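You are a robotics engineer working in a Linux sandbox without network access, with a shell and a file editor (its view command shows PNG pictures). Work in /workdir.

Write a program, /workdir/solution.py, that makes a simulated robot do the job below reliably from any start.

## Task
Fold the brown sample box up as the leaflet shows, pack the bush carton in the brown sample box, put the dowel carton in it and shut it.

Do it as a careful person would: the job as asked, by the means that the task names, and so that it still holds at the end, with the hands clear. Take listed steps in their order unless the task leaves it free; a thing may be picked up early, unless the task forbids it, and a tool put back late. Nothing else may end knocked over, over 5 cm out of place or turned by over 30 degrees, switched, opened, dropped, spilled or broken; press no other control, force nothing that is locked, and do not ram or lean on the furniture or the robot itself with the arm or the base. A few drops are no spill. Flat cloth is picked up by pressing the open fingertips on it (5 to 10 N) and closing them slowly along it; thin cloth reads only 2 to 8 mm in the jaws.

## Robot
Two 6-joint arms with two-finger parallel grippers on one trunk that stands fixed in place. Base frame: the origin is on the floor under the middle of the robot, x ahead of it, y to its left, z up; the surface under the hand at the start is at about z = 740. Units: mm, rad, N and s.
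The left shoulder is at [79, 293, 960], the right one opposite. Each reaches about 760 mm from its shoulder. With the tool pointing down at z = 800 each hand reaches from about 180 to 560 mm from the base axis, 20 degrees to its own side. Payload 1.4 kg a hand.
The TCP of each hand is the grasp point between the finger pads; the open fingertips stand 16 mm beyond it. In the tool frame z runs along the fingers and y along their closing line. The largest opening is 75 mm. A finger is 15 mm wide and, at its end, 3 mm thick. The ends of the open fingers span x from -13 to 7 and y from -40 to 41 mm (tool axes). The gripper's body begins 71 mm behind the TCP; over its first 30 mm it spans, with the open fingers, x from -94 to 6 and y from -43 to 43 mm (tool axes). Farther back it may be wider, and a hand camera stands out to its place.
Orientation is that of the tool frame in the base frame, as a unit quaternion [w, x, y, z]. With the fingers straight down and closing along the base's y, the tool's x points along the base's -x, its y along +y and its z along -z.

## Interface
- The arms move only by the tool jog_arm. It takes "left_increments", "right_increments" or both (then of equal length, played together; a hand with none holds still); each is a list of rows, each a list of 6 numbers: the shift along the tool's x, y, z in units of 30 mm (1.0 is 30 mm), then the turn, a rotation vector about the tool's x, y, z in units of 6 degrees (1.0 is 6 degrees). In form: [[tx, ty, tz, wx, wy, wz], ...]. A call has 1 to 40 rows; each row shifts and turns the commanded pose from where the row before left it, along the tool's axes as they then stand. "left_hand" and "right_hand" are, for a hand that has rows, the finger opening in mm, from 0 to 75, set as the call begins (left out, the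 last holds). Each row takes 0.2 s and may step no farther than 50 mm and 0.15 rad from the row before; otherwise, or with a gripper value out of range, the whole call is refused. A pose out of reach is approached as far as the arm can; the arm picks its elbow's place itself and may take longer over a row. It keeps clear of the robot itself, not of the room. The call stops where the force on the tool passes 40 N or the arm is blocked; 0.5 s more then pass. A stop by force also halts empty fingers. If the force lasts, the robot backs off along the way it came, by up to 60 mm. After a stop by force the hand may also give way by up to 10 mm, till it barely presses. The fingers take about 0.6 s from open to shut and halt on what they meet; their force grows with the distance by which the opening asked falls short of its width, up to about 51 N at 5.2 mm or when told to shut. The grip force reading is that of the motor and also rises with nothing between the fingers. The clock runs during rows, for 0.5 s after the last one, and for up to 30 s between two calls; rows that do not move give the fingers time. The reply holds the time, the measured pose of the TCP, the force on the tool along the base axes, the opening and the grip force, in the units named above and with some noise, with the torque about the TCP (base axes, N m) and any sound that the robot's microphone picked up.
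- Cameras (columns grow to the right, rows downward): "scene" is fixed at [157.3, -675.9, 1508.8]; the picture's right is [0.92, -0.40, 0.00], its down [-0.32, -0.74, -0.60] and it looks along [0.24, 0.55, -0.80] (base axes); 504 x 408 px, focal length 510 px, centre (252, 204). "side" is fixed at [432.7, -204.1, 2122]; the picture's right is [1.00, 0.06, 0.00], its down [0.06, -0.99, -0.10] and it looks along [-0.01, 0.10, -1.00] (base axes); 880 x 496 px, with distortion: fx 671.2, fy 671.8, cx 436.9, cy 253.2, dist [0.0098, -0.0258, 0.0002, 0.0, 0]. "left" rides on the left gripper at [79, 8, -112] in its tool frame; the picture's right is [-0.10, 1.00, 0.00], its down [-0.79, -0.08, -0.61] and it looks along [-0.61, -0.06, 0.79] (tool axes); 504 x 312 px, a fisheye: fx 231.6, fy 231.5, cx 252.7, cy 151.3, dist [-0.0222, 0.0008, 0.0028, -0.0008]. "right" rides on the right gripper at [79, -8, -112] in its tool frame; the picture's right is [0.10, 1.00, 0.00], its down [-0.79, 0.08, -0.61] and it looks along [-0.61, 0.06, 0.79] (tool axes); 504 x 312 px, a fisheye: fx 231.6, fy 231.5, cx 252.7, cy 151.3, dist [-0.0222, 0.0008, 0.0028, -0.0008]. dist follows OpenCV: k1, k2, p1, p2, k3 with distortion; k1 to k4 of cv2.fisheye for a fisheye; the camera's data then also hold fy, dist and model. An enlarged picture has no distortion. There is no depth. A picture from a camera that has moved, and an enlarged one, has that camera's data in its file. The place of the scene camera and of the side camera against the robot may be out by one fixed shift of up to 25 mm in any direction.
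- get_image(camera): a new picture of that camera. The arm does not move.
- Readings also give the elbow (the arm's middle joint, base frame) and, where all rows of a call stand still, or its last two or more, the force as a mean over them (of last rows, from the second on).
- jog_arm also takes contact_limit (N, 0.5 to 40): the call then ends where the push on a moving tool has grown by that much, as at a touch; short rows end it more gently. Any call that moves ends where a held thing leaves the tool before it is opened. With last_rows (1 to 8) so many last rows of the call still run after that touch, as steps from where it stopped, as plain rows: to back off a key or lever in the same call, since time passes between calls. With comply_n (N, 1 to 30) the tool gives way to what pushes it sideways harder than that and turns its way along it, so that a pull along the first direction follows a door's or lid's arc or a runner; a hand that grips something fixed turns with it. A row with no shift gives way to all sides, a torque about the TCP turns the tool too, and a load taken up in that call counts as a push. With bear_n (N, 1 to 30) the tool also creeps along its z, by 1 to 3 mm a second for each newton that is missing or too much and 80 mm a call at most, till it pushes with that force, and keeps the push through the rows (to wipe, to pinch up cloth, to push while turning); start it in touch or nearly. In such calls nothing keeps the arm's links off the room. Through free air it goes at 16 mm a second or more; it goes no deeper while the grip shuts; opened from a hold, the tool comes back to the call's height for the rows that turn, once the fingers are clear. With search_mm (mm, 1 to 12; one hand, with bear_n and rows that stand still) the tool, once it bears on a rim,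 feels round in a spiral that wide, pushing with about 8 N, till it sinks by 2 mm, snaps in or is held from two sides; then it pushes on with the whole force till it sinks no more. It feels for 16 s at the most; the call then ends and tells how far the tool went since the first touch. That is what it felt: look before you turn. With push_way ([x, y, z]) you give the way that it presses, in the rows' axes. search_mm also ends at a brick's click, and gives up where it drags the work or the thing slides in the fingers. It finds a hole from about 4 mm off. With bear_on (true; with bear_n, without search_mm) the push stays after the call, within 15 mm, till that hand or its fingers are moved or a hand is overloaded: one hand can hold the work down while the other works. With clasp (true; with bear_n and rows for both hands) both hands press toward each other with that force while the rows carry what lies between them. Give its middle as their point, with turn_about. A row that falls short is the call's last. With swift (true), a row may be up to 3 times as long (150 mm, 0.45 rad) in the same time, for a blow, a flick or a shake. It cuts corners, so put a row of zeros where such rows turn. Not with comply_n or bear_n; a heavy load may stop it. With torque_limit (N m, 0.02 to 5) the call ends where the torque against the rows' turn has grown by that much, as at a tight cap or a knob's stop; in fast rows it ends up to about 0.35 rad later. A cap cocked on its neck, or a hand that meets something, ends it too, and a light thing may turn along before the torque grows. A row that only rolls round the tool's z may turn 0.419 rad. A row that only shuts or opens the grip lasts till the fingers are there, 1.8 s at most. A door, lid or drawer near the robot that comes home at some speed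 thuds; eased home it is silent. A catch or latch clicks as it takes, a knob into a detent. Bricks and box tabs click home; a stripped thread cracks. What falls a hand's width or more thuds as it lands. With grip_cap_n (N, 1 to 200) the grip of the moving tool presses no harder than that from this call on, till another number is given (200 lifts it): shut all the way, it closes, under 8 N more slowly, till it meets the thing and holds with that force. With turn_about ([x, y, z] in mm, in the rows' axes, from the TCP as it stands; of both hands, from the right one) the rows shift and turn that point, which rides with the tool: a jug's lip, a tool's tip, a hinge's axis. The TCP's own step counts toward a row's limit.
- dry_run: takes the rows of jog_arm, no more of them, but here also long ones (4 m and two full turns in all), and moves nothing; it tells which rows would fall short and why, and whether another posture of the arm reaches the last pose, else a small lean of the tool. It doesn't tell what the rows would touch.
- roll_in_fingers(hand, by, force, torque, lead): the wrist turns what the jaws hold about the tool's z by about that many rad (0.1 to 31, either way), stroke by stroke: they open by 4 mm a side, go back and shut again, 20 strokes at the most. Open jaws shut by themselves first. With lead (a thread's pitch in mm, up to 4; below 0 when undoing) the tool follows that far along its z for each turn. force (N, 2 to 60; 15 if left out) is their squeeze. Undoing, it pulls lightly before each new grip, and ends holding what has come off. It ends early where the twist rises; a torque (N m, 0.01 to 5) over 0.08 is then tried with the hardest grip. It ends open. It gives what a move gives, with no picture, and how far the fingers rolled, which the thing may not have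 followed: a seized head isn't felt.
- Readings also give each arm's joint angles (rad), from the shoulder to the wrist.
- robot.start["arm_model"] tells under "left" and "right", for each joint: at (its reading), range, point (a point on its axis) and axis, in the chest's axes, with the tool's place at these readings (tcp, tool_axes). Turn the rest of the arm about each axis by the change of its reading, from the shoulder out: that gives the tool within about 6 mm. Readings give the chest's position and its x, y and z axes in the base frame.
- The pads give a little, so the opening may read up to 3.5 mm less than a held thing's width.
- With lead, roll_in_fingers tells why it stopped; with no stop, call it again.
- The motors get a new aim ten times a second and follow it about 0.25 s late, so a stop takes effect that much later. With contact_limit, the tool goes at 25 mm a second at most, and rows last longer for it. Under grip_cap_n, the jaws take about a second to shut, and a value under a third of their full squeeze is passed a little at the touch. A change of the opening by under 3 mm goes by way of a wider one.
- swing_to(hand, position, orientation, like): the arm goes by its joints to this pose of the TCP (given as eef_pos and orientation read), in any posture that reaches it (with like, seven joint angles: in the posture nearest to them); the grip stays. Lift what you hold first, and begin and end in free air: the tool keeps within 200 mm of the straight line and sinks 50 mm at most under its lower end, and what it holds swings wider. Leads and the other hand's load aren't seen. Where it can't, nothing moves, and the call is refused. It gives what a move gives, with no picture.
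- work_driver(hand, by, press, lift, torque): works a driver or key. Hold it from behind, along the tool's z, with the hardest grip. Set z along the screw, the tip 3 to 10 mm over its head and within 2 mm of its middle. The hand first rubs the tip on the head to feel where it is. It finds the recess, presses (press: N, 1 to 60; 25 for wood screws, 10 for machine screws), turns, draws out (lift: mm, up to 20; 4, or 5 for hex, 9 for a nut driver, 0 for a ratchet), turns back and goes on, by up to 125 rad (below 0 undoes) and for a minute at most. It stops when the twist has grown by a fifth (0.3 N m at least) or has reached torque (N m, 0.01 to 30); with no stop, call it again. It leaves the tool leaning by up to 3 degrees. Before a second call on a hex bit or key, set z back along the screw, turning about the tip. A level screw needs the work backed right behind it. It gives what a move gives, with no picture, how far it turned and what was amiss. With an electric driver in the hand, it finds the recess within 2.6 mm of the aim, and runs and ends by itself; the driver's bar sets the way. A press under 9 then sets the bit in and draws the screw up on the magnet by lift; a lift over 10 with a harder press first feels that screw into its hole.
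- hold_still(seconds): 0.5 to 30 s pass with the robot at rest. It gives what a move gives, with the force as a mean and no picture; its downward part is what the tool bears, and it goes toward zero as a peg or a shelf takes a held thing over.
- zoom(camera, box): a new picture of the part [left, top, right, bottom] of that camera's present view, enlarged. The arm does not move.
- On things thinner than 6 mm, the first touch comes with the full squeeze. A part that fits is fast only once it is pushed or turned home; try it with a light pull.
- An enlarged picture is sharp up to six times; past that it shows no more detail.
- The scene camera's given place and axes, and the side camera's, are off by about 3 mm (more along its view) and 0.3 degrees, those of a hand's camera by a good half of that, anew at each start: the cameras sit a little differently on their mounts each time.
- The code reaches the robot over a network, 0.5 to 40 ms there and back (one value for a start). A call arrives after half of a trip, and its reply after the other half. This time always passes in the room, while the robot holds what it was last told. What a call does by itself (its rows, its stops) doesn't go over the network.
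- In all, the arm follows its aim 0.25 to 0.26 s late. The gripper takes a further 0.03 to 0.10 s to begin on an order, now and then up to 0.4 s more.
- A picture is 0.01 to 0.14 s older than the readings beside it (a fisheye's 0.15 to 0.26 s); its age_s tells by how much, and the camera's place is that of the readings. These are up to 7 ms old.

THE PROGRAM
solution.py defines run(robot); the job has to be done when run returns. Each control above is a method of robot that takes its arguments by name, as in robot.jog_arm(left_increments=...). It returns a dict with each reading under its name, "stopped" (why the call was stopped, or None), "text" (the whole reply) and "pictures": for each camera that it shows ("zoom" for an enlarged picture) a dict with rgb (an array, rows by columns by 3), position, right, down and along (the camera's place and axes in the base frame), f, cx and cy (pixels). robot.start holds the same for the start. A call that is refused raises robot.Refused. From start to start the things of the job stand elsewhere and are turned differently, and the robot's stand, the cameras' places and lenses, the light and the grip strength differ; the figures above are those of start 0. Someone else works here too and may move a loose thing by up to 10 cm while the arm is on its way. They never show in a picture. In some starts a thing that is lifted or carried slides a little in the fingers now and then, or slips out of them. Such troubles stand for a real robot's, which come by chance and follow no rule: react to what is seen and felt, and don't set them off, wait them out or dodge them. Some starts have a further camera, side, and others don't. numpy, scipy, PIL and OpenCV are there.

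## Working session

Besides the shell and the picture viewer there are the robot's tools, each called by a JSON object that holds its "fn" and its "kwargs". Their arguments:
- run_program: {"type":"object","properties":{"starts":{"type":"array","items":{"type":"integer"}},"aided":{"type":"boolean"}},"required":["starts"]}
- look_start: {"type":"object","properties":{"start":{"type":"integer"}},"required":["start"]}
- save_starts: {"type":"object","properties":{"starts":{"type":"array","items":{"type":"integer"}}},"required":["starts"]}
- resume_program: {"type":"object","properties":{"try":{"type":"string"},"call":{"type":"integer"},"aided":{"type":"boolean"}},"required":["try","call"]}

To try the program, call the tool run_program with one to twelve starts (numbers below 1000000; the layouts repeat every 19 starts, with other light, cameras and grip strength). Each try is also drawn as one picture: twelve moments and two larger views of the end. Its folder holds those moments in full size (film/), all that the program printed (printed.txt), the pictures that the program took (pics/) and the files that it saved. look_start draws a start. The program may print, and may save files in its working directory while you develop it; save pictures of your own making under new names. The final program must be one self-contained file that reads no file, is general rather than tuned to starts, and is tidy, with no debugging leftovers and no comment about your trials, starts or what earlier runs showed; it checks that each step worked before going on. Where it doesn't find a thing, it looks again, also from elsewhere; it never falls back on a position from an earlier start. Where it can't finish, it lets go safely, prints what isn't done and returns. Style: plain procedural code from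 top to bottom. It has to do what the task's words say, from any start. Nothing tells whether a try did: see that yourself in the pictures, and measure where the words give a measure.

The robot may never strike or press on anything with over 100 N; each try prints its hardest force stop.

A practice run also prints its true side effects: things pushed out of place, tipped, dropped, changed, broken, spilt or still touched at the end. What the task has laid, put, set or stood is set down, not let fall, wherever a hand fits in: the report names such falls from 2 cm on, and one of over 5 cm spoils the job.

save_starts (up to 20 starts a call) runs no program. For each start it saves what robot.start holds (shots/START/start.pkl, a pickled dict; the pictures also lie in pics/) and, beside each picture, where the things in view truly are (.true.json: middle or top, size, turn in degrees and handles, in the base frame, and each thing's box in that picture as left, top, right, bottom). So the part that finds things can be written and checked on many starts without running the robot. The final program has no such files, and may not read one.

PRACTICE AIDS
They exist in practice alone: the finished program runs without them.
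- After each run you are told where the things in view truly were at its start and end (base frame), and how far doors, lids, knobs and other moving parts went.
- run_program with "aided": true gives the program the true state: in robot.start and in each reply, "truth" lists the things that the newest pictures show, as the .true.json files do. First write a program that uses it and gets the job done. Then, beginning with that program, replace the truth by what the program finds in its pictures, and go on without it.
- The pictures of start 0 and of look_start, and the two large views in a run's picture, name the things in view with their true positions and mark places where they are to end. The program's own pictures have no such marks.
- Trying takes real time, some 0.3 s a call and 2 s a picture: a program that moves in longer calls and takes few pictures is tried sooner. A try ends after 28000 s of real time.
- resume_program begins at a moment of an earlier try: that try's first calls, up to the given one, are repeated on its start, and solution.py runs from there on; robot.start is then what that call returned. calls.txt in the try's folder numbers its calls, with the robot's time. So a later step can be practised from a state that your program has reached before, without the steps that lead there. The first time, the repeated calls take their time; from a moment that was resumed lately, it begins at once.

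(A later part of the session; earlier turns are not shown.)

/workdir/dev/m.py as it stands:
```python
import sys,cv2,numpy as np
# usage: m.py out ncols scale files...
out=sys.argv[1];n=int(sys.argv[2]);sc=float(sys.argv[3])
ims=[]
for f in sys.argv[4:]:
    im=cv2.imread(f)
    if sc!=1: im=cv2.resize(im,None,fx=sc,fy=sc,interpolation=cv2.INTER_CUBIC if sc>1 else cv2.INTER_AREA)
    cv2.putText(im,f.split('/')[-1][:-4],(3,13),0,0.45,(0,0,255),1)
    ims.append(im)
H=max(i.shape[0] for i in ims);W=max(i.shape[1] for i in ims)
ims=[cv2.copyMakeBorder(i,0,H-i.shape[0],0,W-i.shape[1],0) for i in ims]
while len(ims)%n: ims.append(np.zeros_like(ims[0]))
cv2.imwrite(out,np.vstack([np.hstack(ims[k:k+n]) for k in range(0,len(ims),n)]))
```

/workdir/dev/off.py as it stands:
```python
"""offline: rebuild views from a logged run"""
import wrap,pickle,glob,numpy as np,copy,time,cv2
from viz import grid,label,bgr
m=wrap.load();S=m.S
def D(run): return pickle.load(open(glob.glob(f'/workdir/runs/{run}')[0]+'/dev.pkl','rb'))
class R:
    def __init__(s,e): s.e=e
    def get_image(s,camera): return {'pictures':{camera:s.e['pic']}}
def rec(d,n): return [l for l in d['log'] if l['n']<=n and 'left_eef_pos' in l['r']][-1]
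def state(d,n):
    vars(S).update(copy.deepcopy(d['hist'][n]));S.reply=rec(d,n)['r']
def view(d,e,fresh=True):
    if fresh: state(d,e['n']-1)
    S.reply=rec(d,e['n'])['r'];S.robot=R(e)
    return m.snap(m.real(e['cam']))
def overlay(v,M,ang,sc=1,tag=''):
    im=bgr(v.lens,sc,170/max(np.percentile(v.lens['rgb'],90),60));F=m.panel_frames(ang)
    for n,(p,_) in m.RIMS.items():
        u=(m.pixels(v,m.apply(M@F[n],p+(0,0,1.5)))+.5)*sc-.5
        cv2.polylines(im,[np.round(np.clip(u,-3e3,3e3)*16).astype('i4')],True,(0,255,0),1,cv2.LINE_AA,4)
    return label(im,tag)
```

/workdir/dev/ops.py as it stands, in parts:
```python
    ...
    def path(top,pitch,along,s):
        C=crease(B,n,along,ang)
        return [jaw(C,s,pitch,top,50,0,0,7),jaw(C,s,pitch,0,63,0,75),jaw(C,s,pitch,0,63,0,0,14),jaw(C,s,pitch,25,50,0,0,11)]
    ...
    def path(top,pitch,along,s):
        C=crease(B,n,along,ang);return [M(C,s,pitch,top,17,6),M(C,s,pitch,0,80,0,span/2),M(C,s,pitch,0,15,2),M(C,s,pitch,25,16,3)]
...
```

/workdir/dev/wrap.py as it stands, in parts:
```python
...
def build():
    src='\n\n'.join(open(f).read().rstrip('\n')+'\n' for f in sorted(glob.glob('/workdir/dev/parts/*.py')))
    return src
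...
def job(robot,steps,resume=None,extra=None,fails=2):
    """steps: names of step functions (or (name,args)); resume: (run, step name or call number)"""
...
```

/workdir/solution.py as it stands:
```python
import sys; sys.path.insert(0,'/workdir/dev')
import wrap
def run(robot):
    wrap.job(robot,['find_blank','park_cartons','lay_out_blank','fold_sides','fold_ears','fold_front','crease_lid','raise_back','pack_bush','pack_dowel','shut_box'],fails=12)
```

View /workdir/runs/075_start3/film.png

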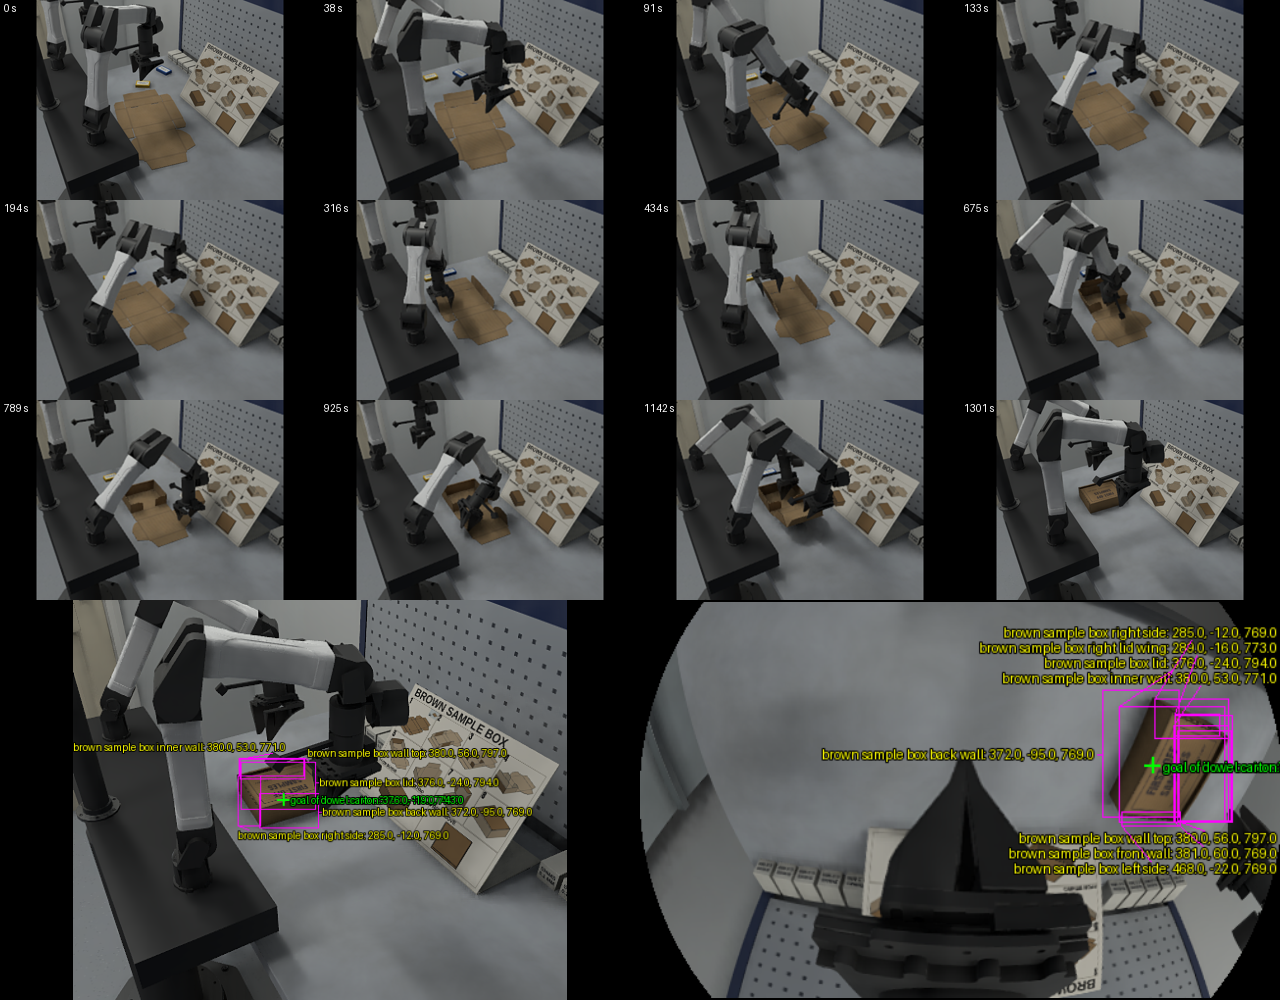

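```bash
cd /workdir/dev; cp -r parts /tmp/parts_075; mkdir -p keep; cp -r parts keep/parts_075; python3 -c "import wrap;open('/workdir/solution.py','w').write(wrap.build())"; cd /workdir; python3 -m pyflakes solution.py 2>&1 | head; awk 'length>120{print FILENAME": "FNR": "length}' solution.py; wc solution.py; ls runs/075_start3; cat runs/075_start3/printed.txt | head -5
```

```text
python3.13: No module named pyflakes
solution.py: 1005: 125
solution.py: 1135: 124
solution.py: 1240: 127
solution.py: 1267: 129
solution.py: 1446: 123
 1646  9575 73233 solution.py
calls.txt
dev.pkl
film
film.png
notes.txt
pics
printed.txt
sol.py
solution.py
== find_blank True call 12 t9 [ 352 -135  167]
== park_cartons True call 41 t53 [ 352 -135  168]
== lay_out_blank True call 71 t97 [342 -37 181]
== fold_sides True call 263 t434 [408 -21 174]
== fold_ears True call 368 t646 [378 -26 176]
```

{"fn": "run_program", "kwargs": {"starts": [23,25,26,27]}}

```text
start 23: the program ran to its end; ended at 103 s after 99 calls; force stops 0; side effects: none; picture: runs/076_start23/film.png
truly, at the start (base frame, mm): brown sample box middle [424.0, -219.0, 741.0], turned -177.0 degrees; bush carton middle [618.0, 111.0, 748.0], turned 9.0 degrees; brown sample box inside top [424.0, -221.0, 743.0], turned -177.0 degrees; dowel carton middle [452.0, 284.0, 748.0], turned -49.0 degrees; brown sample box inner wall middle [417.0, -54.0, 741.0], turned to -0.0 degrees (shut 90.0, open 0.0); brown sample box right lid wing middle [325.0, -431.0, 741.0], turned to 0.0 degrees (shut 90.0, open 0.0); brown sample box wall top middle [418.0, -84.0, 741.0], turned to -0.0 degrees (shut 90.0, open 0.0); brown sample box right front ear middle [301.0, -122.0, 741.0], turned to -0.0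 degrees (shut 90.0, open 0.0); brown sample box right back ear middle [310.0, -327.0, 741.0], turned to 0.0 degrees (shut 90.0, open 0.0); brown sample box front wall middle [419.0, -115.0, 741.0], turned to -0.0 degrees (shut 90.0, open 0.0); brown sample box lid flap middle [437.0, -517.0, 741.0], turned to 0.0 degrees (shut 90.0, open 0.0); brown sample box lid middle [433.0, -423.0, 741.0], turned to 0.0 degrees (shut 90.0, open 0.0); brown sample box back wall middle [429.0, -324.0, 741.0], turned to -0.0 degrees (shut 90.0, open 0.0); brown sample box left front ear middle [538.0, -112.0, 741.0], turned to -0.0 degrees (shut 90.0, open 0.0); brown sample box right side middle [305.0, -225.0, 741.0], turned to -0.0 degrees (shut 90.0, open 0.0); brown sample box left lid wing middle [541.0, -421.0, 741.0], turned to 0.0 degrees (shut 90.0, open 0.0)
truly, at the end (base frame, mm): brown sample box middle [424.0, -219.0, 741.0], turned -177.0 degrees; bush carton middle [663.0, 87.0, 748.0], turned 5.0 degrees; brown sample box inside top [424.0, -221.0, 743.0], turned -177.0 degrees; dowel carton middle [452.0, 284.0, 748.0], turned -49.0 degrees; brown sample box right back ear middle [310.0, -327.0, 741.0], turned to 0.0 degrees (shut 90.0, open 0.0); brown sample box right lid wing middle [325.0, -431.0, 741.0], turned to 0.0 degrees (shut 90.0, open 0.0); brown sample box right side middle [305.0, -225.0, 741.0], turned to -0.0 degrees (shut 90.0, open 0.0); brown sample box back wall middle [429.0, -324.0, 741.0], turned to -0.0 degrees (shut 90.0, open 0.0); brown sample box lid middle [433.0, -423.0, 741.0], turned to 0.0 degrees (shut 90.0, open 0.0); brown sample box lid flap middle [437.0, -517.0, 741.0], turned to 0.0 degrees (shut 90.0, open 0.0); brown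 sample box right front ear middle [301.0, -122.0, 741.0], turned to -0.0 degrees (shut 90.0, open 0.0); brown sample box left lid wing middle [541.0, -421.0, 741.0], turned to 0.0 degrees (shut 90.0, open 0.0); brown sample box left back ear middle [548.0, -317.0, 741.0], turned to 0.0 degrees (shut 90.0, open 0.0); brown sample box front wall middle [419.0, -115.0, 741.0], turned to -0.0 degrees (shut 90.0, open 0.0); brown sample box left side middle [543.0, -214.0, 741.0], turned to -0.0 degrees (shut 90.0, open 0.0); brown sample box wall top middle [418.0, -84.0, 741.0], turned to -0.0 degrees (shut 90.0, open 0.0)
truly, parts that move: brown sample box inner wall turns from 90 (shut) to 0 (open) degrees: -0 at the start, -0 to -0 on the way, -0 at the end; brown sample box right lid wing turns from 90 (shut) to 0 (open) degrees: 0 at the start, 0 to 0 on the way, 0 at the end; brown sample box wall top turns from 90 (shut) to 0 (open) degrees: -0 at the start, -0 to -0 on the way, -0 at the end; brown sample box right front ear turns from 90 (shut) to 0 (open) degrees: -0 at the start, -0 to -0 on the way, -0 at the end; brown sample box right back ear turns from 90 (shut) to 0 (open) degrees: 0 at the start, 0 to 0 on the way, 0 at the end; brown sample box front wall turns from 90 (shut) to 0 (open) degrees: -0 at the start, -0 to -0 on the way, -0 at the end; brown sample box lid flap turns from 90 (shut) to 0 (open) degrees: 0 at the start, 0 to 0 on the way, 0 at the end; brown sample box lid turns from 90 (shut) to 0 (open) degrees: 0 at the start, 0 to 0 on the way, 0 at the end
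move_carton: the left hand cannot reach its goal
move_carton: the left hand cannot reach its goal
move_carton: the left hand cannot reach its goal
move_carton: the left hand cannot reach its goal
move_carton: the left hand cannot reach its goal
move_carton: the left hand cannot reach its goal
move_carton: the left hand cannot reach its goal
move_carton: the left hand cannot reach its goal
move_carton: the left hand cannot reach its goal
move_carton: the left hand cannot reach its goal
move_carton: the left hand cannot reach its goal
move_carton: the left hand cannot reach its goal
move_carton: the left hand cannot reach its goal
Not done: move the cartons out of the way; lay the flat box out; raise the sides; fold the ears in; roll the front wall over and lock it; crease the wings and the flap; raise the back wall; pack the bush carton; pack the dowel carton; shut the lid

start 25: the program ran to its end; ended at 1157 s after 696 calls; force stops 1, the hardest at 40 N; side effects: none; picture: runs/076_start25/film.png
truly, at the start (base frame, mm): brown sample box middle [452.0, -60.0, 741.0], turned 153.0 degrees; bush carton middle [542.0, 210.0, 748.0], turned 35.0 degrees; brown sample box inside top [452.0, -61.0, 743.0], turned 153.0 degrees; dowel carton middle [517.0, 302.0, 748.0], turned -172.0 degrees; brown sample box lid flap middle [315.0, -324.0, 741.0], turned to 0.0 degrees (shut 90.0, open 0.0); brown sample box lid middle [359.0, -240.0, 741.0], turned to 0.0 degrees (shut 90.0, open 0.0); brown sample box left lid wing middle [453.0, -293.0, 741.0], turned to 0.0 degrees (shut 90.0, open 0.0); brown sample box right lid wing middle [261.0, -193.0, 741.0], turned to 0.0 degrees (shut 90.0, open 0.0); brown sample box back wall middle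 [404.0, -152.0, 741.0], turned to -0.0 degrees (shut 90.0, open 0.0); brown sample box left back ear middle [511.0, -205.0, 741.0], turned to 0.0 degrees (shut 90.0, open 0.0); brown sample box right back ear middle [299.0, -96.0, 741.0], turned to 0.0 degrees (shut 90.0, open 0.0)
truly, at the end (base frame, mm): brown sample box middle [378.0, -11.0, 741.0], turned 177.0 degrees; bush carton middle [411.0, -12.0, 751.0], turned -93.0 degrees; brown sample box inside top [378.0, -13.0, 743.0], turned 177.0 degrees; dowel carton middle [340.0, -4.0, 751.0], turned 86.0 degrees; brown sample box right front ear middle [320.0, 66.0, 769.0], turned to 89.6 degrees (shut 90.0, open 0.0); brown sample box wall top middle [382.0, 62.0, 797.0], turned to 78.9 degrees (shut 90.0, open 0.0); brown sample box front wall middle [382.0, 65.0, 769.0], turned to 89.6 degrees (shut 90.0, open 0.0); brown sample box inner wall middle [382.0, 58.0, 771.0], turned to 100.3 degrees (shut 90.0, open 0.0); brown sample box lid flap middle [382.0, 54.0, 768.0], turned to 86.6 degrees (shut 90.0, open 0.0); brown sample box left front ear middle [444.0, 58.0, 769.0], turned to 89.6 degrees (shut 90.0, open 0.0); brown sample box right side middle [286.0, -6.0, 769.0], turned to 89.6 degrees (shut 90.0, open 0.0); brown sample box right lid wing middle [292.0, -10.0, 773.0], turned to 93.2 degrees (shut 90.0, open 0.0); brown sample box right back ear middle [311.0, -81.0, 769.0], turned to 89.5 degrees (shut 90.0, open 0.0); brown sample box back wall middle [374.0, -88.0, 769.0], turned to 89.0 degrees (shut 90.0, open 0.0); brown sample box lid middle [378.0, -17.0, 794.0], turned to 93.4 degrees (shut 90.0, open 0.0); brown sample box left back ear middle [436.0, -88.0, 769.0], turned to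 89.5 degrees (shut 90.0, open 0.0)
truly, parts that move: brown sample box lid flap turns from 90 (shut) to 0 (open) degrees: 0 at the start, 0 to 113.9 on the way, 86.6 at the end; brown sample box lid turns from 90 (shut) to 0 (open) degrees: 0 at the start, -1.8 to 93.4 on the way, 93.4 at the end; brown sample box left lid wing turns from 90 (shut) to 0 (open) degrees: 0 at the start, 0 to 149.2 on the way, 88.1 at the end; brown sample box right lid wing turns from 90 (shut) to 0 (open) degrees: 0 at the start, 0 to 157.8 on the way, 93.2 at the end; brown sample box back wall turns from 90 (shut) to 0 (open) degrees: -0 at the start, -1.8 to 90.4 on the way, 89 at the end; brown sample box left back ear turns from 90 (shut) to 0 (open) degrees: 0 at the start, -13.4 to 153.6 on the way, 89.5 at the end; brown sample box right back ear turns from 90 (shut) to 0 (open) degrees: 0 at the start, -10.7 to 149.7 on the way, 89.5 at the end; brown sample box right front ear turns from 90 (shut) to 0 (open) degrees: -0 at the start, -10.5 to 136.9 on the way, 89.6 at the end
move_carton: the left hand cannot reach its goal
lift: stopped in row 1 (right hand): the force on the tool passed its limit at 40 N (the readings are from after the stop); the commanded pose is now the measured one
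The box is folded, packed and shut.

start 26: the program ran to its end; ended at 1288 s after 747 calls; force stops 0; side effects: none; picture: runs/076_start26/film.png
truly, at the start (base frame, mm): brown sample box middle [374.0, -312.0, 741.0], turned -167.0 degrees; bush carton middle [687.0, 46.0, 748.0], turned 159.0 degrees; brown sample box inside top [375.0, -314.0, 743.0], turned -167.0 degrees; dowel carton middle [431.0, 225.0, 748.0], turned 137.0 degrees; brown sample box right side middle [258.0, -339.0, 741.0], turned to -0.0 degrees (shut 90.0, open 0.0); brown sample box back wall middle [398.0, -414.0, 741.0], turned to -0.0 degrees (shut 90.0, open 0.0); brown sample box right back ear middle [282.0, -439.0, 741.0], turned to 0.0 degrees (shut 90.0, open 0.0); brown sample box front wall middle [351.0, -211.0, 741.0], turned to -0.0 degrees (shut 90.0, open 0.0); brown sample box right front ear middle [235.0, -239.0, 741.0], turned to -0.0 degrees (shut 90.0, open 0.0); brown sample box wall top middle [344.0, -181.0, 741.0], turned to -0.0 degrees (shut 90.0, open 0.0); brown sample box left side middle [490.0, -286.0, 741.0], turned to -0.0 degrees (shut 90.0, open 0.0); brown sample box left back ear middle [513.0, -385.0, 741.0], turned to 0.0 degrees (shut 90.0, open 0.0); brown sample box inner wall middle [337.0, -151.0, 741.0], turned to -0.0 degrees (shut 90.0, open 0.0); brown sample box lid middle [420.0, -510.0, 741.0], turned to 0.0 degrees (shut 90.0, open 0.0); brown sample box left front ear middle [467.0, -186.0, 741.0], turned to -0.0 degrees (shut 90.0, open 0.0); brown sample box right lid wing middle [316.0, -538.0, 741.0], turned to 0.0 degrees (shut 90.0, open 0.0)
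truly, at the end (base frame, mm): brown sample box middle [378.0, -5.0, 741.0], turned 177.0 degrees; bush carton middle [411.0, -7.0, 751.0], turned 86.0 degrees; dowel carton middle [342.0, 2.0, 751.0], turned 87.0 degrees; brown sample box right front ear middle [320.0, 72.0, 769.0], turned to 89.6 degrees (shut 90.0, open 0.0); brown sample box wall top middle [382.0, 68.0, 797.0], turned to 77.8 degrees (shut 90.0, open 0.0); brown sample box front wall middle [383.0, 71.0, 769.0], turned to 89.6 degrees (shut 90.0, open 0.0); brown sample box inner wall middle [382.0, 64.0, 771.0], turned to 101.3 degrees (shut 90.0, open 0.0); brown sample box lid flap middle [382.0, 61.0, 767.0], turned to 87.3 degrees (shut 90.0, open 0.0); brown sample box right side middle [287.0, 0.0, 769.0], turned to 89.5 degrees (shut 90.0, open 0.0); brown sample box right lid wing middle [292.0, -3.0, 772.0], turned to 92.2 degrees (shut 90.0, open 0.0); brown sample box right back ear middle [312.0, -75.0, 769.0], turned to 89.6 degrees (shut 90.0, open 0.0); brown sample box lid middle [378.0, -10.0, 793.0], turned to 92.8 degrees (shut 90.0, open 0.0); brown sample box back wall middle [374.0, -82.0, 769.0], turned to 89.8 degrees (shut 90.0, open 0.0); brown sample box left back ear middle [437.0, -82.0, 769.0], turned to 89.6 degrees (shut 90.0, open 0.0); brown sample box left lid wing middle [466.0, -13.0, 772.0], turned to 88.4 degrees (shut 90.0, open 0.0); brown sample box left side middle [470.0, -10.0, 769.0], turned to 89.6 degrees (shut 90.0, open 0.0)
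truly, parts that move: brown sample box right side turns from 90 (shut) to 0 (open) degrees: -0 at the start, -0 to 140.6 on the way, 89.5 at the end; brown sample box back wall turns from 90 (shut) to 0 (open) degrees: -0 at the start, -1.2 to 90.4 on the way, 89.8 at the end; brown sample box right back ear turns from 90 (shut) to 0 (open) degrees: 0 at the start, -9.3 to 151.7 on the way, 89.6 at the end; brown sample box front wall turns from 90 (shut) to 0 (open) degrees: -0 at the start, -1.9 to 91.3 on the way, 89.6 at the end; brown sample box right front ear turns from 90 (shut) to 0 (open) degrees: -0 at the start, -9.1 to 137.1 on the way, 89.6 at the end; brown sample box wall top turns from 90 (shut) to 0 (open) degrees: -0 at the start, -0.8 to 80.2 on the way, 77.8 at the end; brown sample box left side turns from 90 (shut) to 0 (open) degrees: -0 at the start, -0 to 140.5 on the way, 89.6 at the end; brown sample box left back ear turns from 90 (shut) to 0 (open) degrees: 0 at the start, -9.1 to 153.4 on the way, 89.6 at the end
The box is folded, packed and shut.

start 27: the program ran to its end; ended at 1083 s after 620 calls; force stops 1, the hardest at 40 N; side effects: none; picture: runs/076_start27/film.png
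truly, at the start (base frame, mm): brown sample box middle [356.0, -63.0, 741.0], turned -163.0 degrees; bush carton middle [461.0, 337.0, 748.0], turned 80.0 degrees; brown sample box inside top [356.0, -65.0, 743.0], turned -163.0 degrees; dowel carton middle [468.0, 195.0, 748.0], turned -1.0 degrees; brown sample box right side middle [242.0, -98.0, 741.0], turned to -0.0 degrees (shut 90.0, open 0.0); brown sample box right front ear middle [212.0, 1.0, 741.0], turned to -0.0 degrees (shut 90.0, open 0.0); brown sample box front wall middle [326.0, 36.0, 741.0], turned to -0.0 degrees (shut 90.0, open 0.0); brown sample box wall top middle [317.0, 66.0, 741.0], turned to -0.0 degrees (shut 90.0, open 0.0); brown sample box inner wall middle [308.0, 95.0, 741.0], turned to -0.0 degrees (shut 90.0, open 0.0); brown sample box right back ear middle [271.0, -196.0, 741.0], turned to 0.0 degrees (shut 90.0, open 0.0); brown sample box back wall middle [386.0, -163.0, 741.0], turned to -0.0 degrees (shut 90.0, open 0.0); brown sample box left side middle [470.0, -29.0, 741.0], turned to -0.0 degrees (shut 90.0, open 0.0); brown sample box left front ear middle [440.0, 69.0, 741.0], turned to -0.0 degrees (shut 90.0, open 0.0); brown sample box left back ear middle [499.0, -128.0, 741.0], turned to 0.0 degrees (shut 90.0, open 0.0); brown sample box right lid wing middle [311.0, -292.0, 741.0], turned to 0.0 degrees (shut 90.0, open 0.0); brown sample box lid middle [414.0, -258.0, 741.0], turned to 0.0 degrees (shut 90.0, open 0.0)
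truly, at the end (base frame, mm): brown sample box middle [379.0, -14.0, 741.0], turned 177.0 degrees; bush carton middle [414.0, -12.0, 751.0], turned -93.0 degrees; brown sample box inside top [379.0, -16.0, 743.0], turned 177.0 degrees; brown sample box right front ear middle [320.0, 63.0, 769.0], turned to 89.6 degrees (shut 90.0, open 0.0); brown sample box wall top middle [383.0, 60.0, 797.0], turned to 81.2 degrees (shut 90.0, open 0.0); brown sample box front wall middle [383.0, 63.0, 769.0], turned to 89.6 degrees (shut 90.0, open 0.0); brown sample box inner wall middle [382.0, 56.0, 770.0], turned to 97.9 degrees (shut 90.0, open 0.0); brown sample box lid flap middle [382.0, 52.0, 767.0], turned to 87.4 degrees (shut 90.0, open 0.0); brown sample box left front ear middle [445.0, 56.0, 769.0], turned to 89.6 degrees (shut 90.0, open 0.0); brown sample box right back ear middle [312.0, -84.0, 769.0], turned to 89.6 degrees (shut 90.0, open 0.0); brown sample box back wall middle [374.0, -90.0, 769.0], turned to 89.8 degrees (shut 90.0, open 0.0); brown sample box right side middle [287.0, -9.0, 769.0], turned to 89.5 degrees (shut 90.0, open 0.0); brown sample box right lid wing middle [292.0, -12.0, 772.0], turned to 90.1 degrees (shut 90.0, open 0.0); brown sample box lid middle [378.0, -19.0, 793.0], turned to 92.7 degrees (shut 90.0, open 0.0); brown sample box left back ear middle [437.0, -91.0, 769.0], turned to 89.6 degrees (shut 90.0, open 0.0); brown sample box left lid wing middle [466.0, -21.0, 772.0], turned to 88.1 degrees (shut 90.0, open 0.0)
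truly, parts that move: brown sample box right side turns from 90 (shut) to 0 (open) degrees: -0 at the start, -0 to 141.9 on the way, 89.5 at the end; brown sample box right front ear turns from 90 (shut) to 0 (open) degrees: -0 at the start, -11.8 to 136.6 on the way, 89.6 at the end; brown sample box front wall turns from 90 (shut) to 0 (open) degrees: -0 at the start, -3 to 90.7 on the way, 89.6 at the end; brown sample box wall top turns from 90 (shut) to 0 (open) degrees: -0 at the start, -0.7 to 82 on the way, 81.2 at the end; brown sample box inner wall turns from 90 (shut) to 0 (open) degrees: -0 at the start, -0.1 to 122.9 on the way, 97.9 at the end; brown sample box right back ear turns from 90 (shut) to 0 (open) degrees: 0 at the start, -12 to 150.6 on the way, 89.6 at the end; brown sample box back wall turns from 90 (shut) to 0 (open) degrees: -0 at the start, -1.1 to 90.4 on the way, 89.8 at the end; brown sample box left side turns from 90 (shut) to 0 (open) degrees: -0 at the start, -0 to 143.5 on the way, 89.5 at the end
lift: stopped in row 1 (right hand): the force on the tool passed its limit at 40 N (the readings are from after the stop); the commanded pose is now the measured one
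The box is folded, packed and shut.
```

```bash
cd /workdir; ls runs/076_start23 runs/076_start23/pics | head -80; cut -c1-220 runs/076_start23/calls.txt | sed -n 1,45p
```

```text
runs/076_start23:
calls.txt
film
film.png
pics
printed.txt
solution.py

runs/076_start23/pics:
000_left.json
000_left.png
000_right.json
000_right.png
000_scene.json
000_scene.png
000_side.json
000_side.png
002_left.json
002_left.png
003_right.json
003_right.png
005_left.json
005_left.png
006_right.json
006_right.png
009_left.json
009_left.png
010_right.json
010_right.png
012_left.json
012_left.png
013_right.json
013_right.png
017_left.json
017_left.png
026_left.json
026_left.png
033_left.json
033_left.png
040_left.json
040_left.png
047_left.json
047_left.png
054_left.json
054_left.png
061_left.json
061_left.png
068_left.json
068_left.png
075_left.json
075_left.png
082_left.json
082_left.png
089_left.json
089_left.png
096_left.json
096_left.png
103_left.json
103_left.png
110_left.json
110_left.png
1 2.6 s jog_arm
2 2.6 s get_image
3 2.7 s get_image
4 4.4 s jog_arm
5 4.4 s get_image
6 4.5 s get_image
7 6.0 s jog_arm
8 6.0 s get_image
9 6.1 s get_image
10 8.7 s jog_arm
11 8.7 s get_image
12 8.7 s get_image
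13 12.7 s jog_arm
14 15.3 s jog_arm
15 15.3 s get_image
16 16.6 s jog_arm
17 18.7 s jog_arm
18 22.1 s jog_arm
19 23.8 s jog_arm
20 24.6 s jog_arm
21 26.9 s jog_arm
22 26.9 s get_image
23 27.9 s jog_arm
24 28.7 s jog_arm
25 30.6 s jog_arm
26 31.4 s jog_arm
27 32.9 s jog_arm
28 32.9 s get_image
29 33.9 s jog_arm
30 34.6 s jog_arm
31 36.4 s jog_arm
32 37.1 s jog_arm
33 38.7 s jog_arm
34 38.7 s get_image
35 39.7 s jog_arm
36 40.4 s jog_arm
37 42.1 s jog_arm
38 42.9 s jog_arm
39 44.5 s jog_arm
40 44.5 s get_image
41 45.5 s jog_arm
42 46.2 s jog_arm
43 47.9 s jog_arm
44 48.7 s jog_arm
45 50.2 s jog_arm
```

View /workdir/runs/076_start23/film.png

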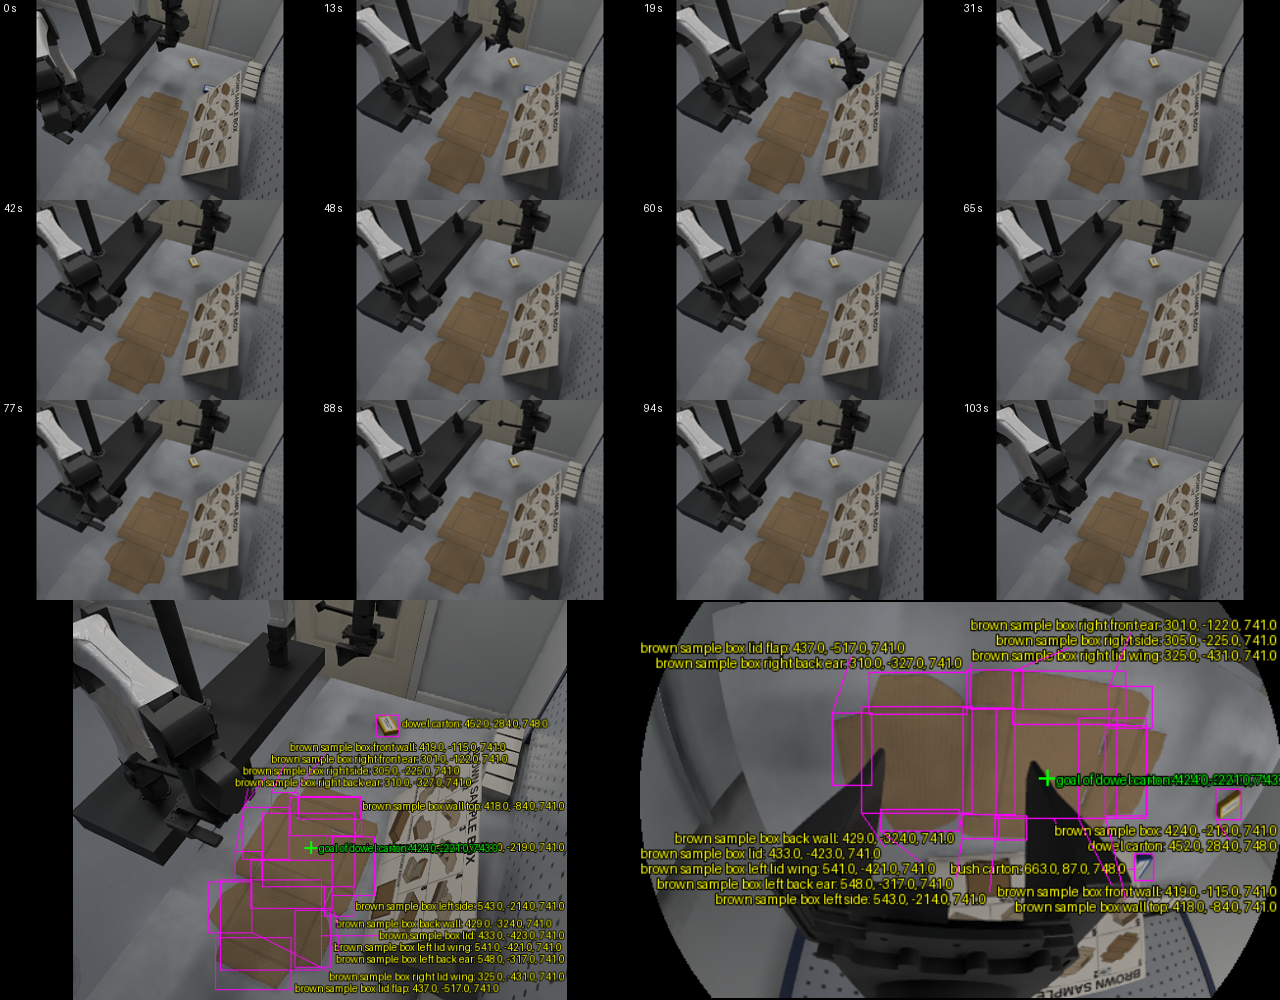

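```bash
cd /workdir; python3 dev/m.py dev/v/a.png 2 1.3 runs/076_start23/pics/017_left.png runs/076_start23/pics/026_left.png runs/076_start23/film/$(ls runs/076_start23/film | sed -n 3p) runs/076_start23/film/$(ls runs/076_start23/film | sed -n 4p); ls runs/076_start23/film; cat runs/076_start23/pics/017_left.json | head -40; cat dev/mock3.py | head -80
```

```text
00_0s.png
01_13s.png
02_19s.png
03_31s.png
04_42s.png
05_48s.png
06_60s.png
07_65s.png
08_77s.png
09_88s.png
10_94s.png
11_103s.png
{"position": [500.0, 155.6, 891.0], "right": [0.3672, 0.9293, 0.0408], "down": [0.3681, -0.1855, 0.9112], "along": [0.8543, -0.3195, -0.41], "f": 231.6, "cx": 252.7, "cy": 151.3, "fy": 231.5, "dist": [-0.0222, 0.0008, 0.0028, -0.0008], "model": "fisheye", "age_s": 0.164}"""kinematic mock with faked vision: python3 mock3.py START step,step [place] [angles]"""
import sys,os,json,glob,numpy as np,traceback
sys.path.insert(0,'/workdir/dev')
import wrap,mock2
i=int(sys.argv[1]);steps=sys.argv[2].split(',');os.chdir('/tmp')
R=mock2.Mock(i);m,P=wrap.setup(R);S=m.S;wrap.instrument(m,P);P.verbose=True;m.begin(P)
p=np.load('/workdir/dev/true_poses.npy')[i];side=-1 if abs(p[2])<1 else 1;m.load_arms(side)
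S.place=np.array([p[0],side*p[1],(np.degrees(p[2]) if side>0 else 180-np.degrees(p[2]))%360]);S.sets=[];S.cartons={}
for f in glob.glob(f'/workdir/shots/{i}/pics/*.true.json'):
    d=json.load(open(f))
    S.cartons.update({k:v[:3] for k,v in wrap.truth(d if isinstance(d,list) else d['things'],side)[2].items()})
if len(sys.argv)>3: S.place=np.array(eval(sys.argv[3]),float);S.cartons={'bush':np.array([310,250,0.]),'dowel':np.array([420,250,0.])}
if len(sys.argv)>4: S.angles.update(eval(sys.argv[4]))
m.look=lambda h,*u:True
m.find_carton=lambda v,name,*a:S.cartons[name].copy()
m.holding=lambda h:bool(S.held[h])
m.sightings=lambda V,p:[(v,0,0) for v in V]
m.calibrate=lambda s:S.place
play=m.play
def pl(ways,o,sl):
    rows=m.plan_rows(ways,sl);w=(999,)
    for k,row in rows:
        q={h:row[h][2] if h in row else S.joints[h] for h in m.HANDS};(a,ra),(b,rb)=(m.spheres(h,q[h]) for h in m.HANDS)
        w=min(w,((np.linalg.norm(a[:,None]-b,axis=2)-ra[:,None]-rb).min()-25,'other'))
        for h in row:
            c,r=m.spheres(h,m.inverse(h,row[h][1],q[h])[0]);c0,_=m.spheres(h,q[h])
            w=min(w,(np.min((c[:,0]-r)[abs(c[:,2]-830)<40+r],initial=999)-185,'body',h),((c0[:,2]-r).min()-742,'table',h),(200*min(*(q[h]-S.arm[h].low),*(S.arm[h].high-q[h]))-5,'joint',h))
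    if w[0]<0: print('  TIGHT',P.n+1,round(w[0]),w[1:],[f.name for f in traceback.extract_stack() if f.filename.endswith('sol.py')][-4:-1])
    return play(ways,o,sl)
m.play=pl
for n in os.environ.get('TRACE','').split(','):
    if n:
        def mk(f):
            def g(*a,**k):
                print('  ',f.__name__,[x.round() if isinstance(x,np.ndarray) and x.size<5 else x for x in a if not callable(x) and np.size(x)<5]);return f(*a,**k)
            g.__name__=f.__name__;return g
        setattr(m,n,mk(getattr(m,n)))
m.cage_front=(lambda f:lambda:f() or True)(m.cage_front)
rf=m.roll_front
def roll_front(): rf();return True
m.roll_front=roll_front
rd=m.reading
def reading(h,n):
    who=traceback.extract_stack()[-2].name
    return 3 if (n=='width' and who=='lift_lid') else 9 if (n=='width' and who=='lock_front') else 10 if n=='gripper_force' else rd(h,n)
m.reading=reading
lt=m.left_tip
def left_tip(o):
    return m.apply(m.inv(m.on_table(*S.place))@S.goal['left'][0],(0,o,16))[1:]
m.left_tip=left_tip
m.rest(*m.HANDS)
for s in steps: print(i,s,m.attempt(getattr(m,s)),'t',round(R.t),'calls',P.n,S.place.round())
```

View /workdir/dev/v/a.png

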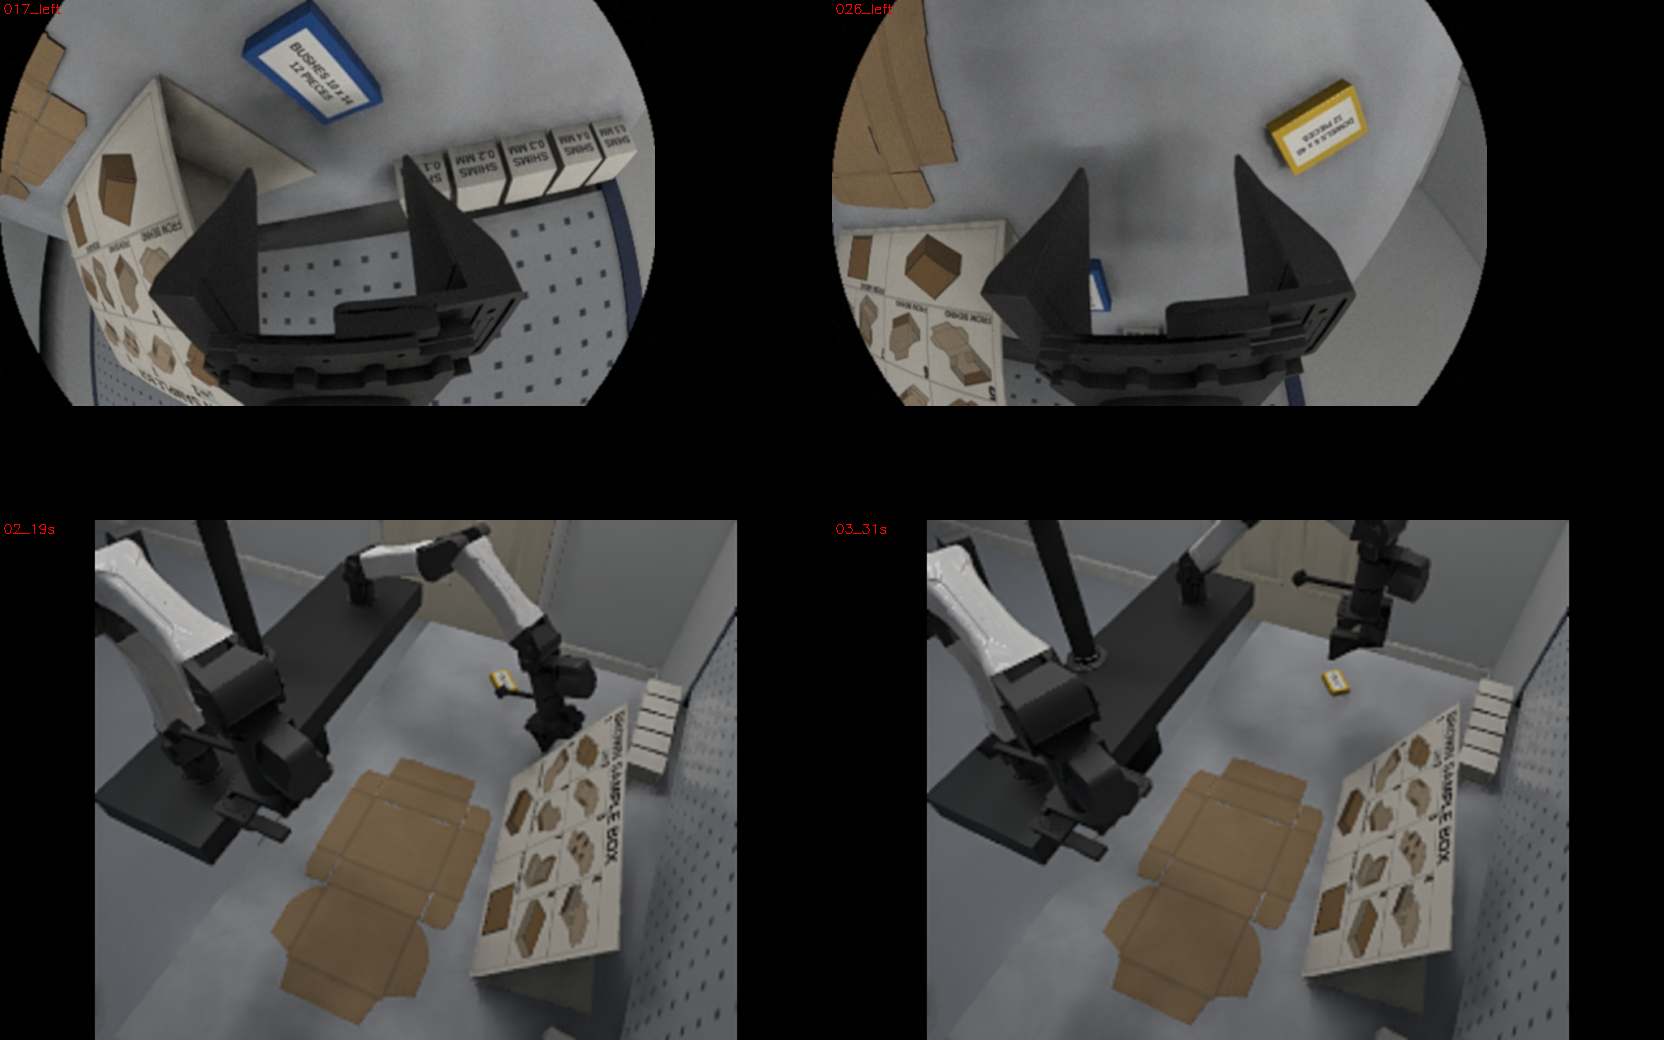

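```bash
cd /workdir; cp solution.py dev/keep/solution_076.py; cat > solution.py <<'E'
import sys; sys.path.insert(0,'/workdir/dev')
import wrap
def run(robot):
    wrap.job(robot,['find_blank','park_cartons'],fails=3)
E
cat dev/tr.py
```

```text
"""trace of a run: tr.py RUN first last  (true angles that changed, tips, width, grip)"""
import sys
from off import *
d=D(sys.argv[1]);a,b=int(sys.argv[2]),int(sys.argv[3]);last={};lp=None
def short(n): return ''.join(w[0] for w in n.split()[:-1])+n.split()[-1][:4]
for l in d['log']:
    if l['n'] not in d['hist'] : continue
    side=d['hist'][l['n']].get('side',1)
    p,ang,c,tilt=wrap.truth(l['r'].get('truth'),side)
    if a<=l['n']<=b and l['name']!='get_image':
        state(d,l['n']);out=[]
        for h in m.HANDS:
            if m.real(h)+'_increments' in l['args']:
                T=m.where(h);B=m.on_table(*(S.place));w=m.reading(h,'width')
                tp=m.apply(m.inv(B)@T,[(0,-w/2,16),(0,w/2,16)]).round().astype(int)
                out.append(f"{h[0]} {tp[0]}{tp[1] if w>3 else ''} w{w:.0f} G{m.reading(h,'gripper_force'):.0f} F{np.linalg.norm(m.reading(h,'force')):.0f}")
        ch=' '.join(f'{short(k)}:{v:.0f}' for k,v in ang.items() if abs(v-last.get(k,0))>=1.5)
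        mv='' if p is None or (lp is not None and abs(p-lp).max()<1.5) else str(p.round().astype(int))
        if mv: lp=p
        print(l['n'],[f for f in l['stack'] if f not in('move','play','wait','attempt')][-1],*out,ch,mv,f'tilt{tilt:.0f}'*(tilt>1.5),(l['r'].get('stopped') or '')[:60])
        last.update({k:v for k,v in ang.items() if abs(v-last.get(k,0))>=1.5})
    elif l['n']<a: last.update(ang)
```

{"fn": "run_program", "kwargs": {"starts": [23], "aided": true}}

```text
start 23: the program ran to its end; ended at 39 s after 31 calls; force stops 0; side effects: none; picture: runs/077_start23/film.png
truly, at the start (base frame, mm): brown sample box middle [424.0, -219.0, 741.0], turned -177.0 degrees; bush carton middle [618.0, 111.0, 748.0], turned 9.0 degrees; brown sample box inside top [424.0, -221.0, 743.0], turned -177.0 degrees; dowel carton middle [452.0, 284.0, 748.0], turned -49.0 degrees; brown sample box inner wall middle [417.0, -54.0, 741.0], turned to -0.0 degrees (shut 90.0, open 0.0); brown sample box right lid wing middle [325.0, -431.0, 741.0], turned to 0.0 degrees (shut 90.0, open 0.0); brown sample box wall top middle [418.0, -84.0, 741.0], turned to -0.0 degrees (shut 90.0, open 0.0); brown sample box right front ear middle [301.0, -122.0, 741.0], turned to -0.0 degrees (shut 90.0, open 0.0); brown sample box right back ear middle [310.0, -327.0, 741.0], turned to 0.0 degrees (shut 90.0, open 0.0); brown sample box front wall middle [419.0, -115.0, 741.0], turned to -0.0 degrees (shut 90.0, open 0.0); brown sample box lid flap middle [437.0, -517.0, 741.0], turned to 0.0 degrees (shut 90.0, open 0.0); brown sample box lid middle [433.0, -423.0, 741.0], turned to 0.0 degrees (shut 90.0, open 0.0); brown sample box back wall middle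 [429.0, -324.0, 741.0], turned to -0.0 degrees (shut 90.0, open 0.0); brown sample box left front ear middle [538.0, -112.0, 741.0], turned to -0.0 degrees (shut 90.0, open 0.0); brown sample box right side middle [305.0, -225.0, 741.0], turned to -0.0 degrees (shut 90.0, open 0.0); brown sample box left lid wing middle [541.0, -421.0, 741.0], turned to 0.0 degrees (shut 90.0, open 0.0)
truly, at the end (base frame, mm): brown sample box middle [424.0, -219.0, 741.0], turned -177.0 degrees; bush carton middle [309.0, 247.0, 748.0], turned 0.0 degrees; brown sample box inside top [424.0, -221.0, 743.0], turned -177.0 degrees; dowel carton middle [452.0, 284.0, 748.0], turned -49.0 degrees; brown sample box right back ear middle [310.0, -327.0, 741.0], turned to 0.0 degrees (shut 90.0, open 0.0); brown sample box right lid wing middle [325.0, -431.0, 741.0], turned to 0.0 degrees (shut 90.0, open 0.0); brown sample box right side middle [305.0, -225.0, 741.0], turned to -0.0 degrees (shut 90.0, open 0.0); brown sample box back wall middle [429.0, -324.0, 741.0], turned to -0.0 degrees (shut 90.0, open 0.0); brown sample box lid middle [433.0, -423.0, 741.0], turned to 0.0 degrees (shut 90.0, open 0.0); brown sample box lid flap middle [437.0, -517.0, 741.0], turned to 0.0 degrees (shut 90.0, open 0.0); brown sample box inner wall middle [417.0, -54.0, 741.0], turned to -0.0 degrees (shut 90.0, open 0.0); brown sample box right front ear middle [301.0, -122.0, 741.0], turned to -0.0 degrees (shut 90.0, open 0.0); brown sample box left lid wing middle [541.0, -421.0, 741.0], turned to 0.0 degrees (shut 90.0, open 0.0); brown sample box wall top middle [418.0, -84.0, 741.0], turned to -0.0 degrees (shut 90.0, open 0.0); brown sample box left back ear middle [548.0, -317.0,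 741.0], turned to 0.0 degrees (shut 90.0, open 0.0); brown sample box front wall middle [419.0, -115.0, 741.0], turned to -0.0 degrees (shut 90.0, open 0.0)
truly, parts that move: brown sample box inner wall turns from 90 (shut) to 0 (open) degrees: -0 at the start, -0 to -0 on the way, -0 at the end; brown sample box right lid wing turns from 90 (shut) to 0 (open) degrees: 0 at the start, 0 to 0 on the way, 0 at the end; brown sample box wall top turns from 90 (shut) to 0 (open) degrees: -0 at the start, -0 to -0 on the way, -0 at the end; brown sample box right front ear turns from 90 (shut) to 0 (open) degrees: -0 at the start, -0 to -0 on the way, -0 at the end; brown sample box right back ear turns from 90 (shut) to 0 (open) degrees: 0 at the start, 0 to 0 on the way, 0 at the end; brown sample box front wall turns from 90 (shut) to 0 (open) degrees: -0 at the start, -0 to -0 on the way, -0 at the end; brown sample box lid flap turns from 90 (shut) to 0 (open) degrees: 0 at the start, 0 to 0 on the way, 0 at the end; brown sample box lid turns from 90 (shut) to 0 (open) degrees: 0 at the start, 0 to 0 on the way, 0 at the end
== find_blank True call 12 t9 [ 424 -219  183]
== park_cartons True call 31 t38 [ 424 -220  182]
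wall 33 near side:-0 near front ear:-0 near back ear:0 far back ear:0 front:-0 top:-0 inner:-0 back:-0 lid:0 near wing:0 far wing:0 flap:0
```

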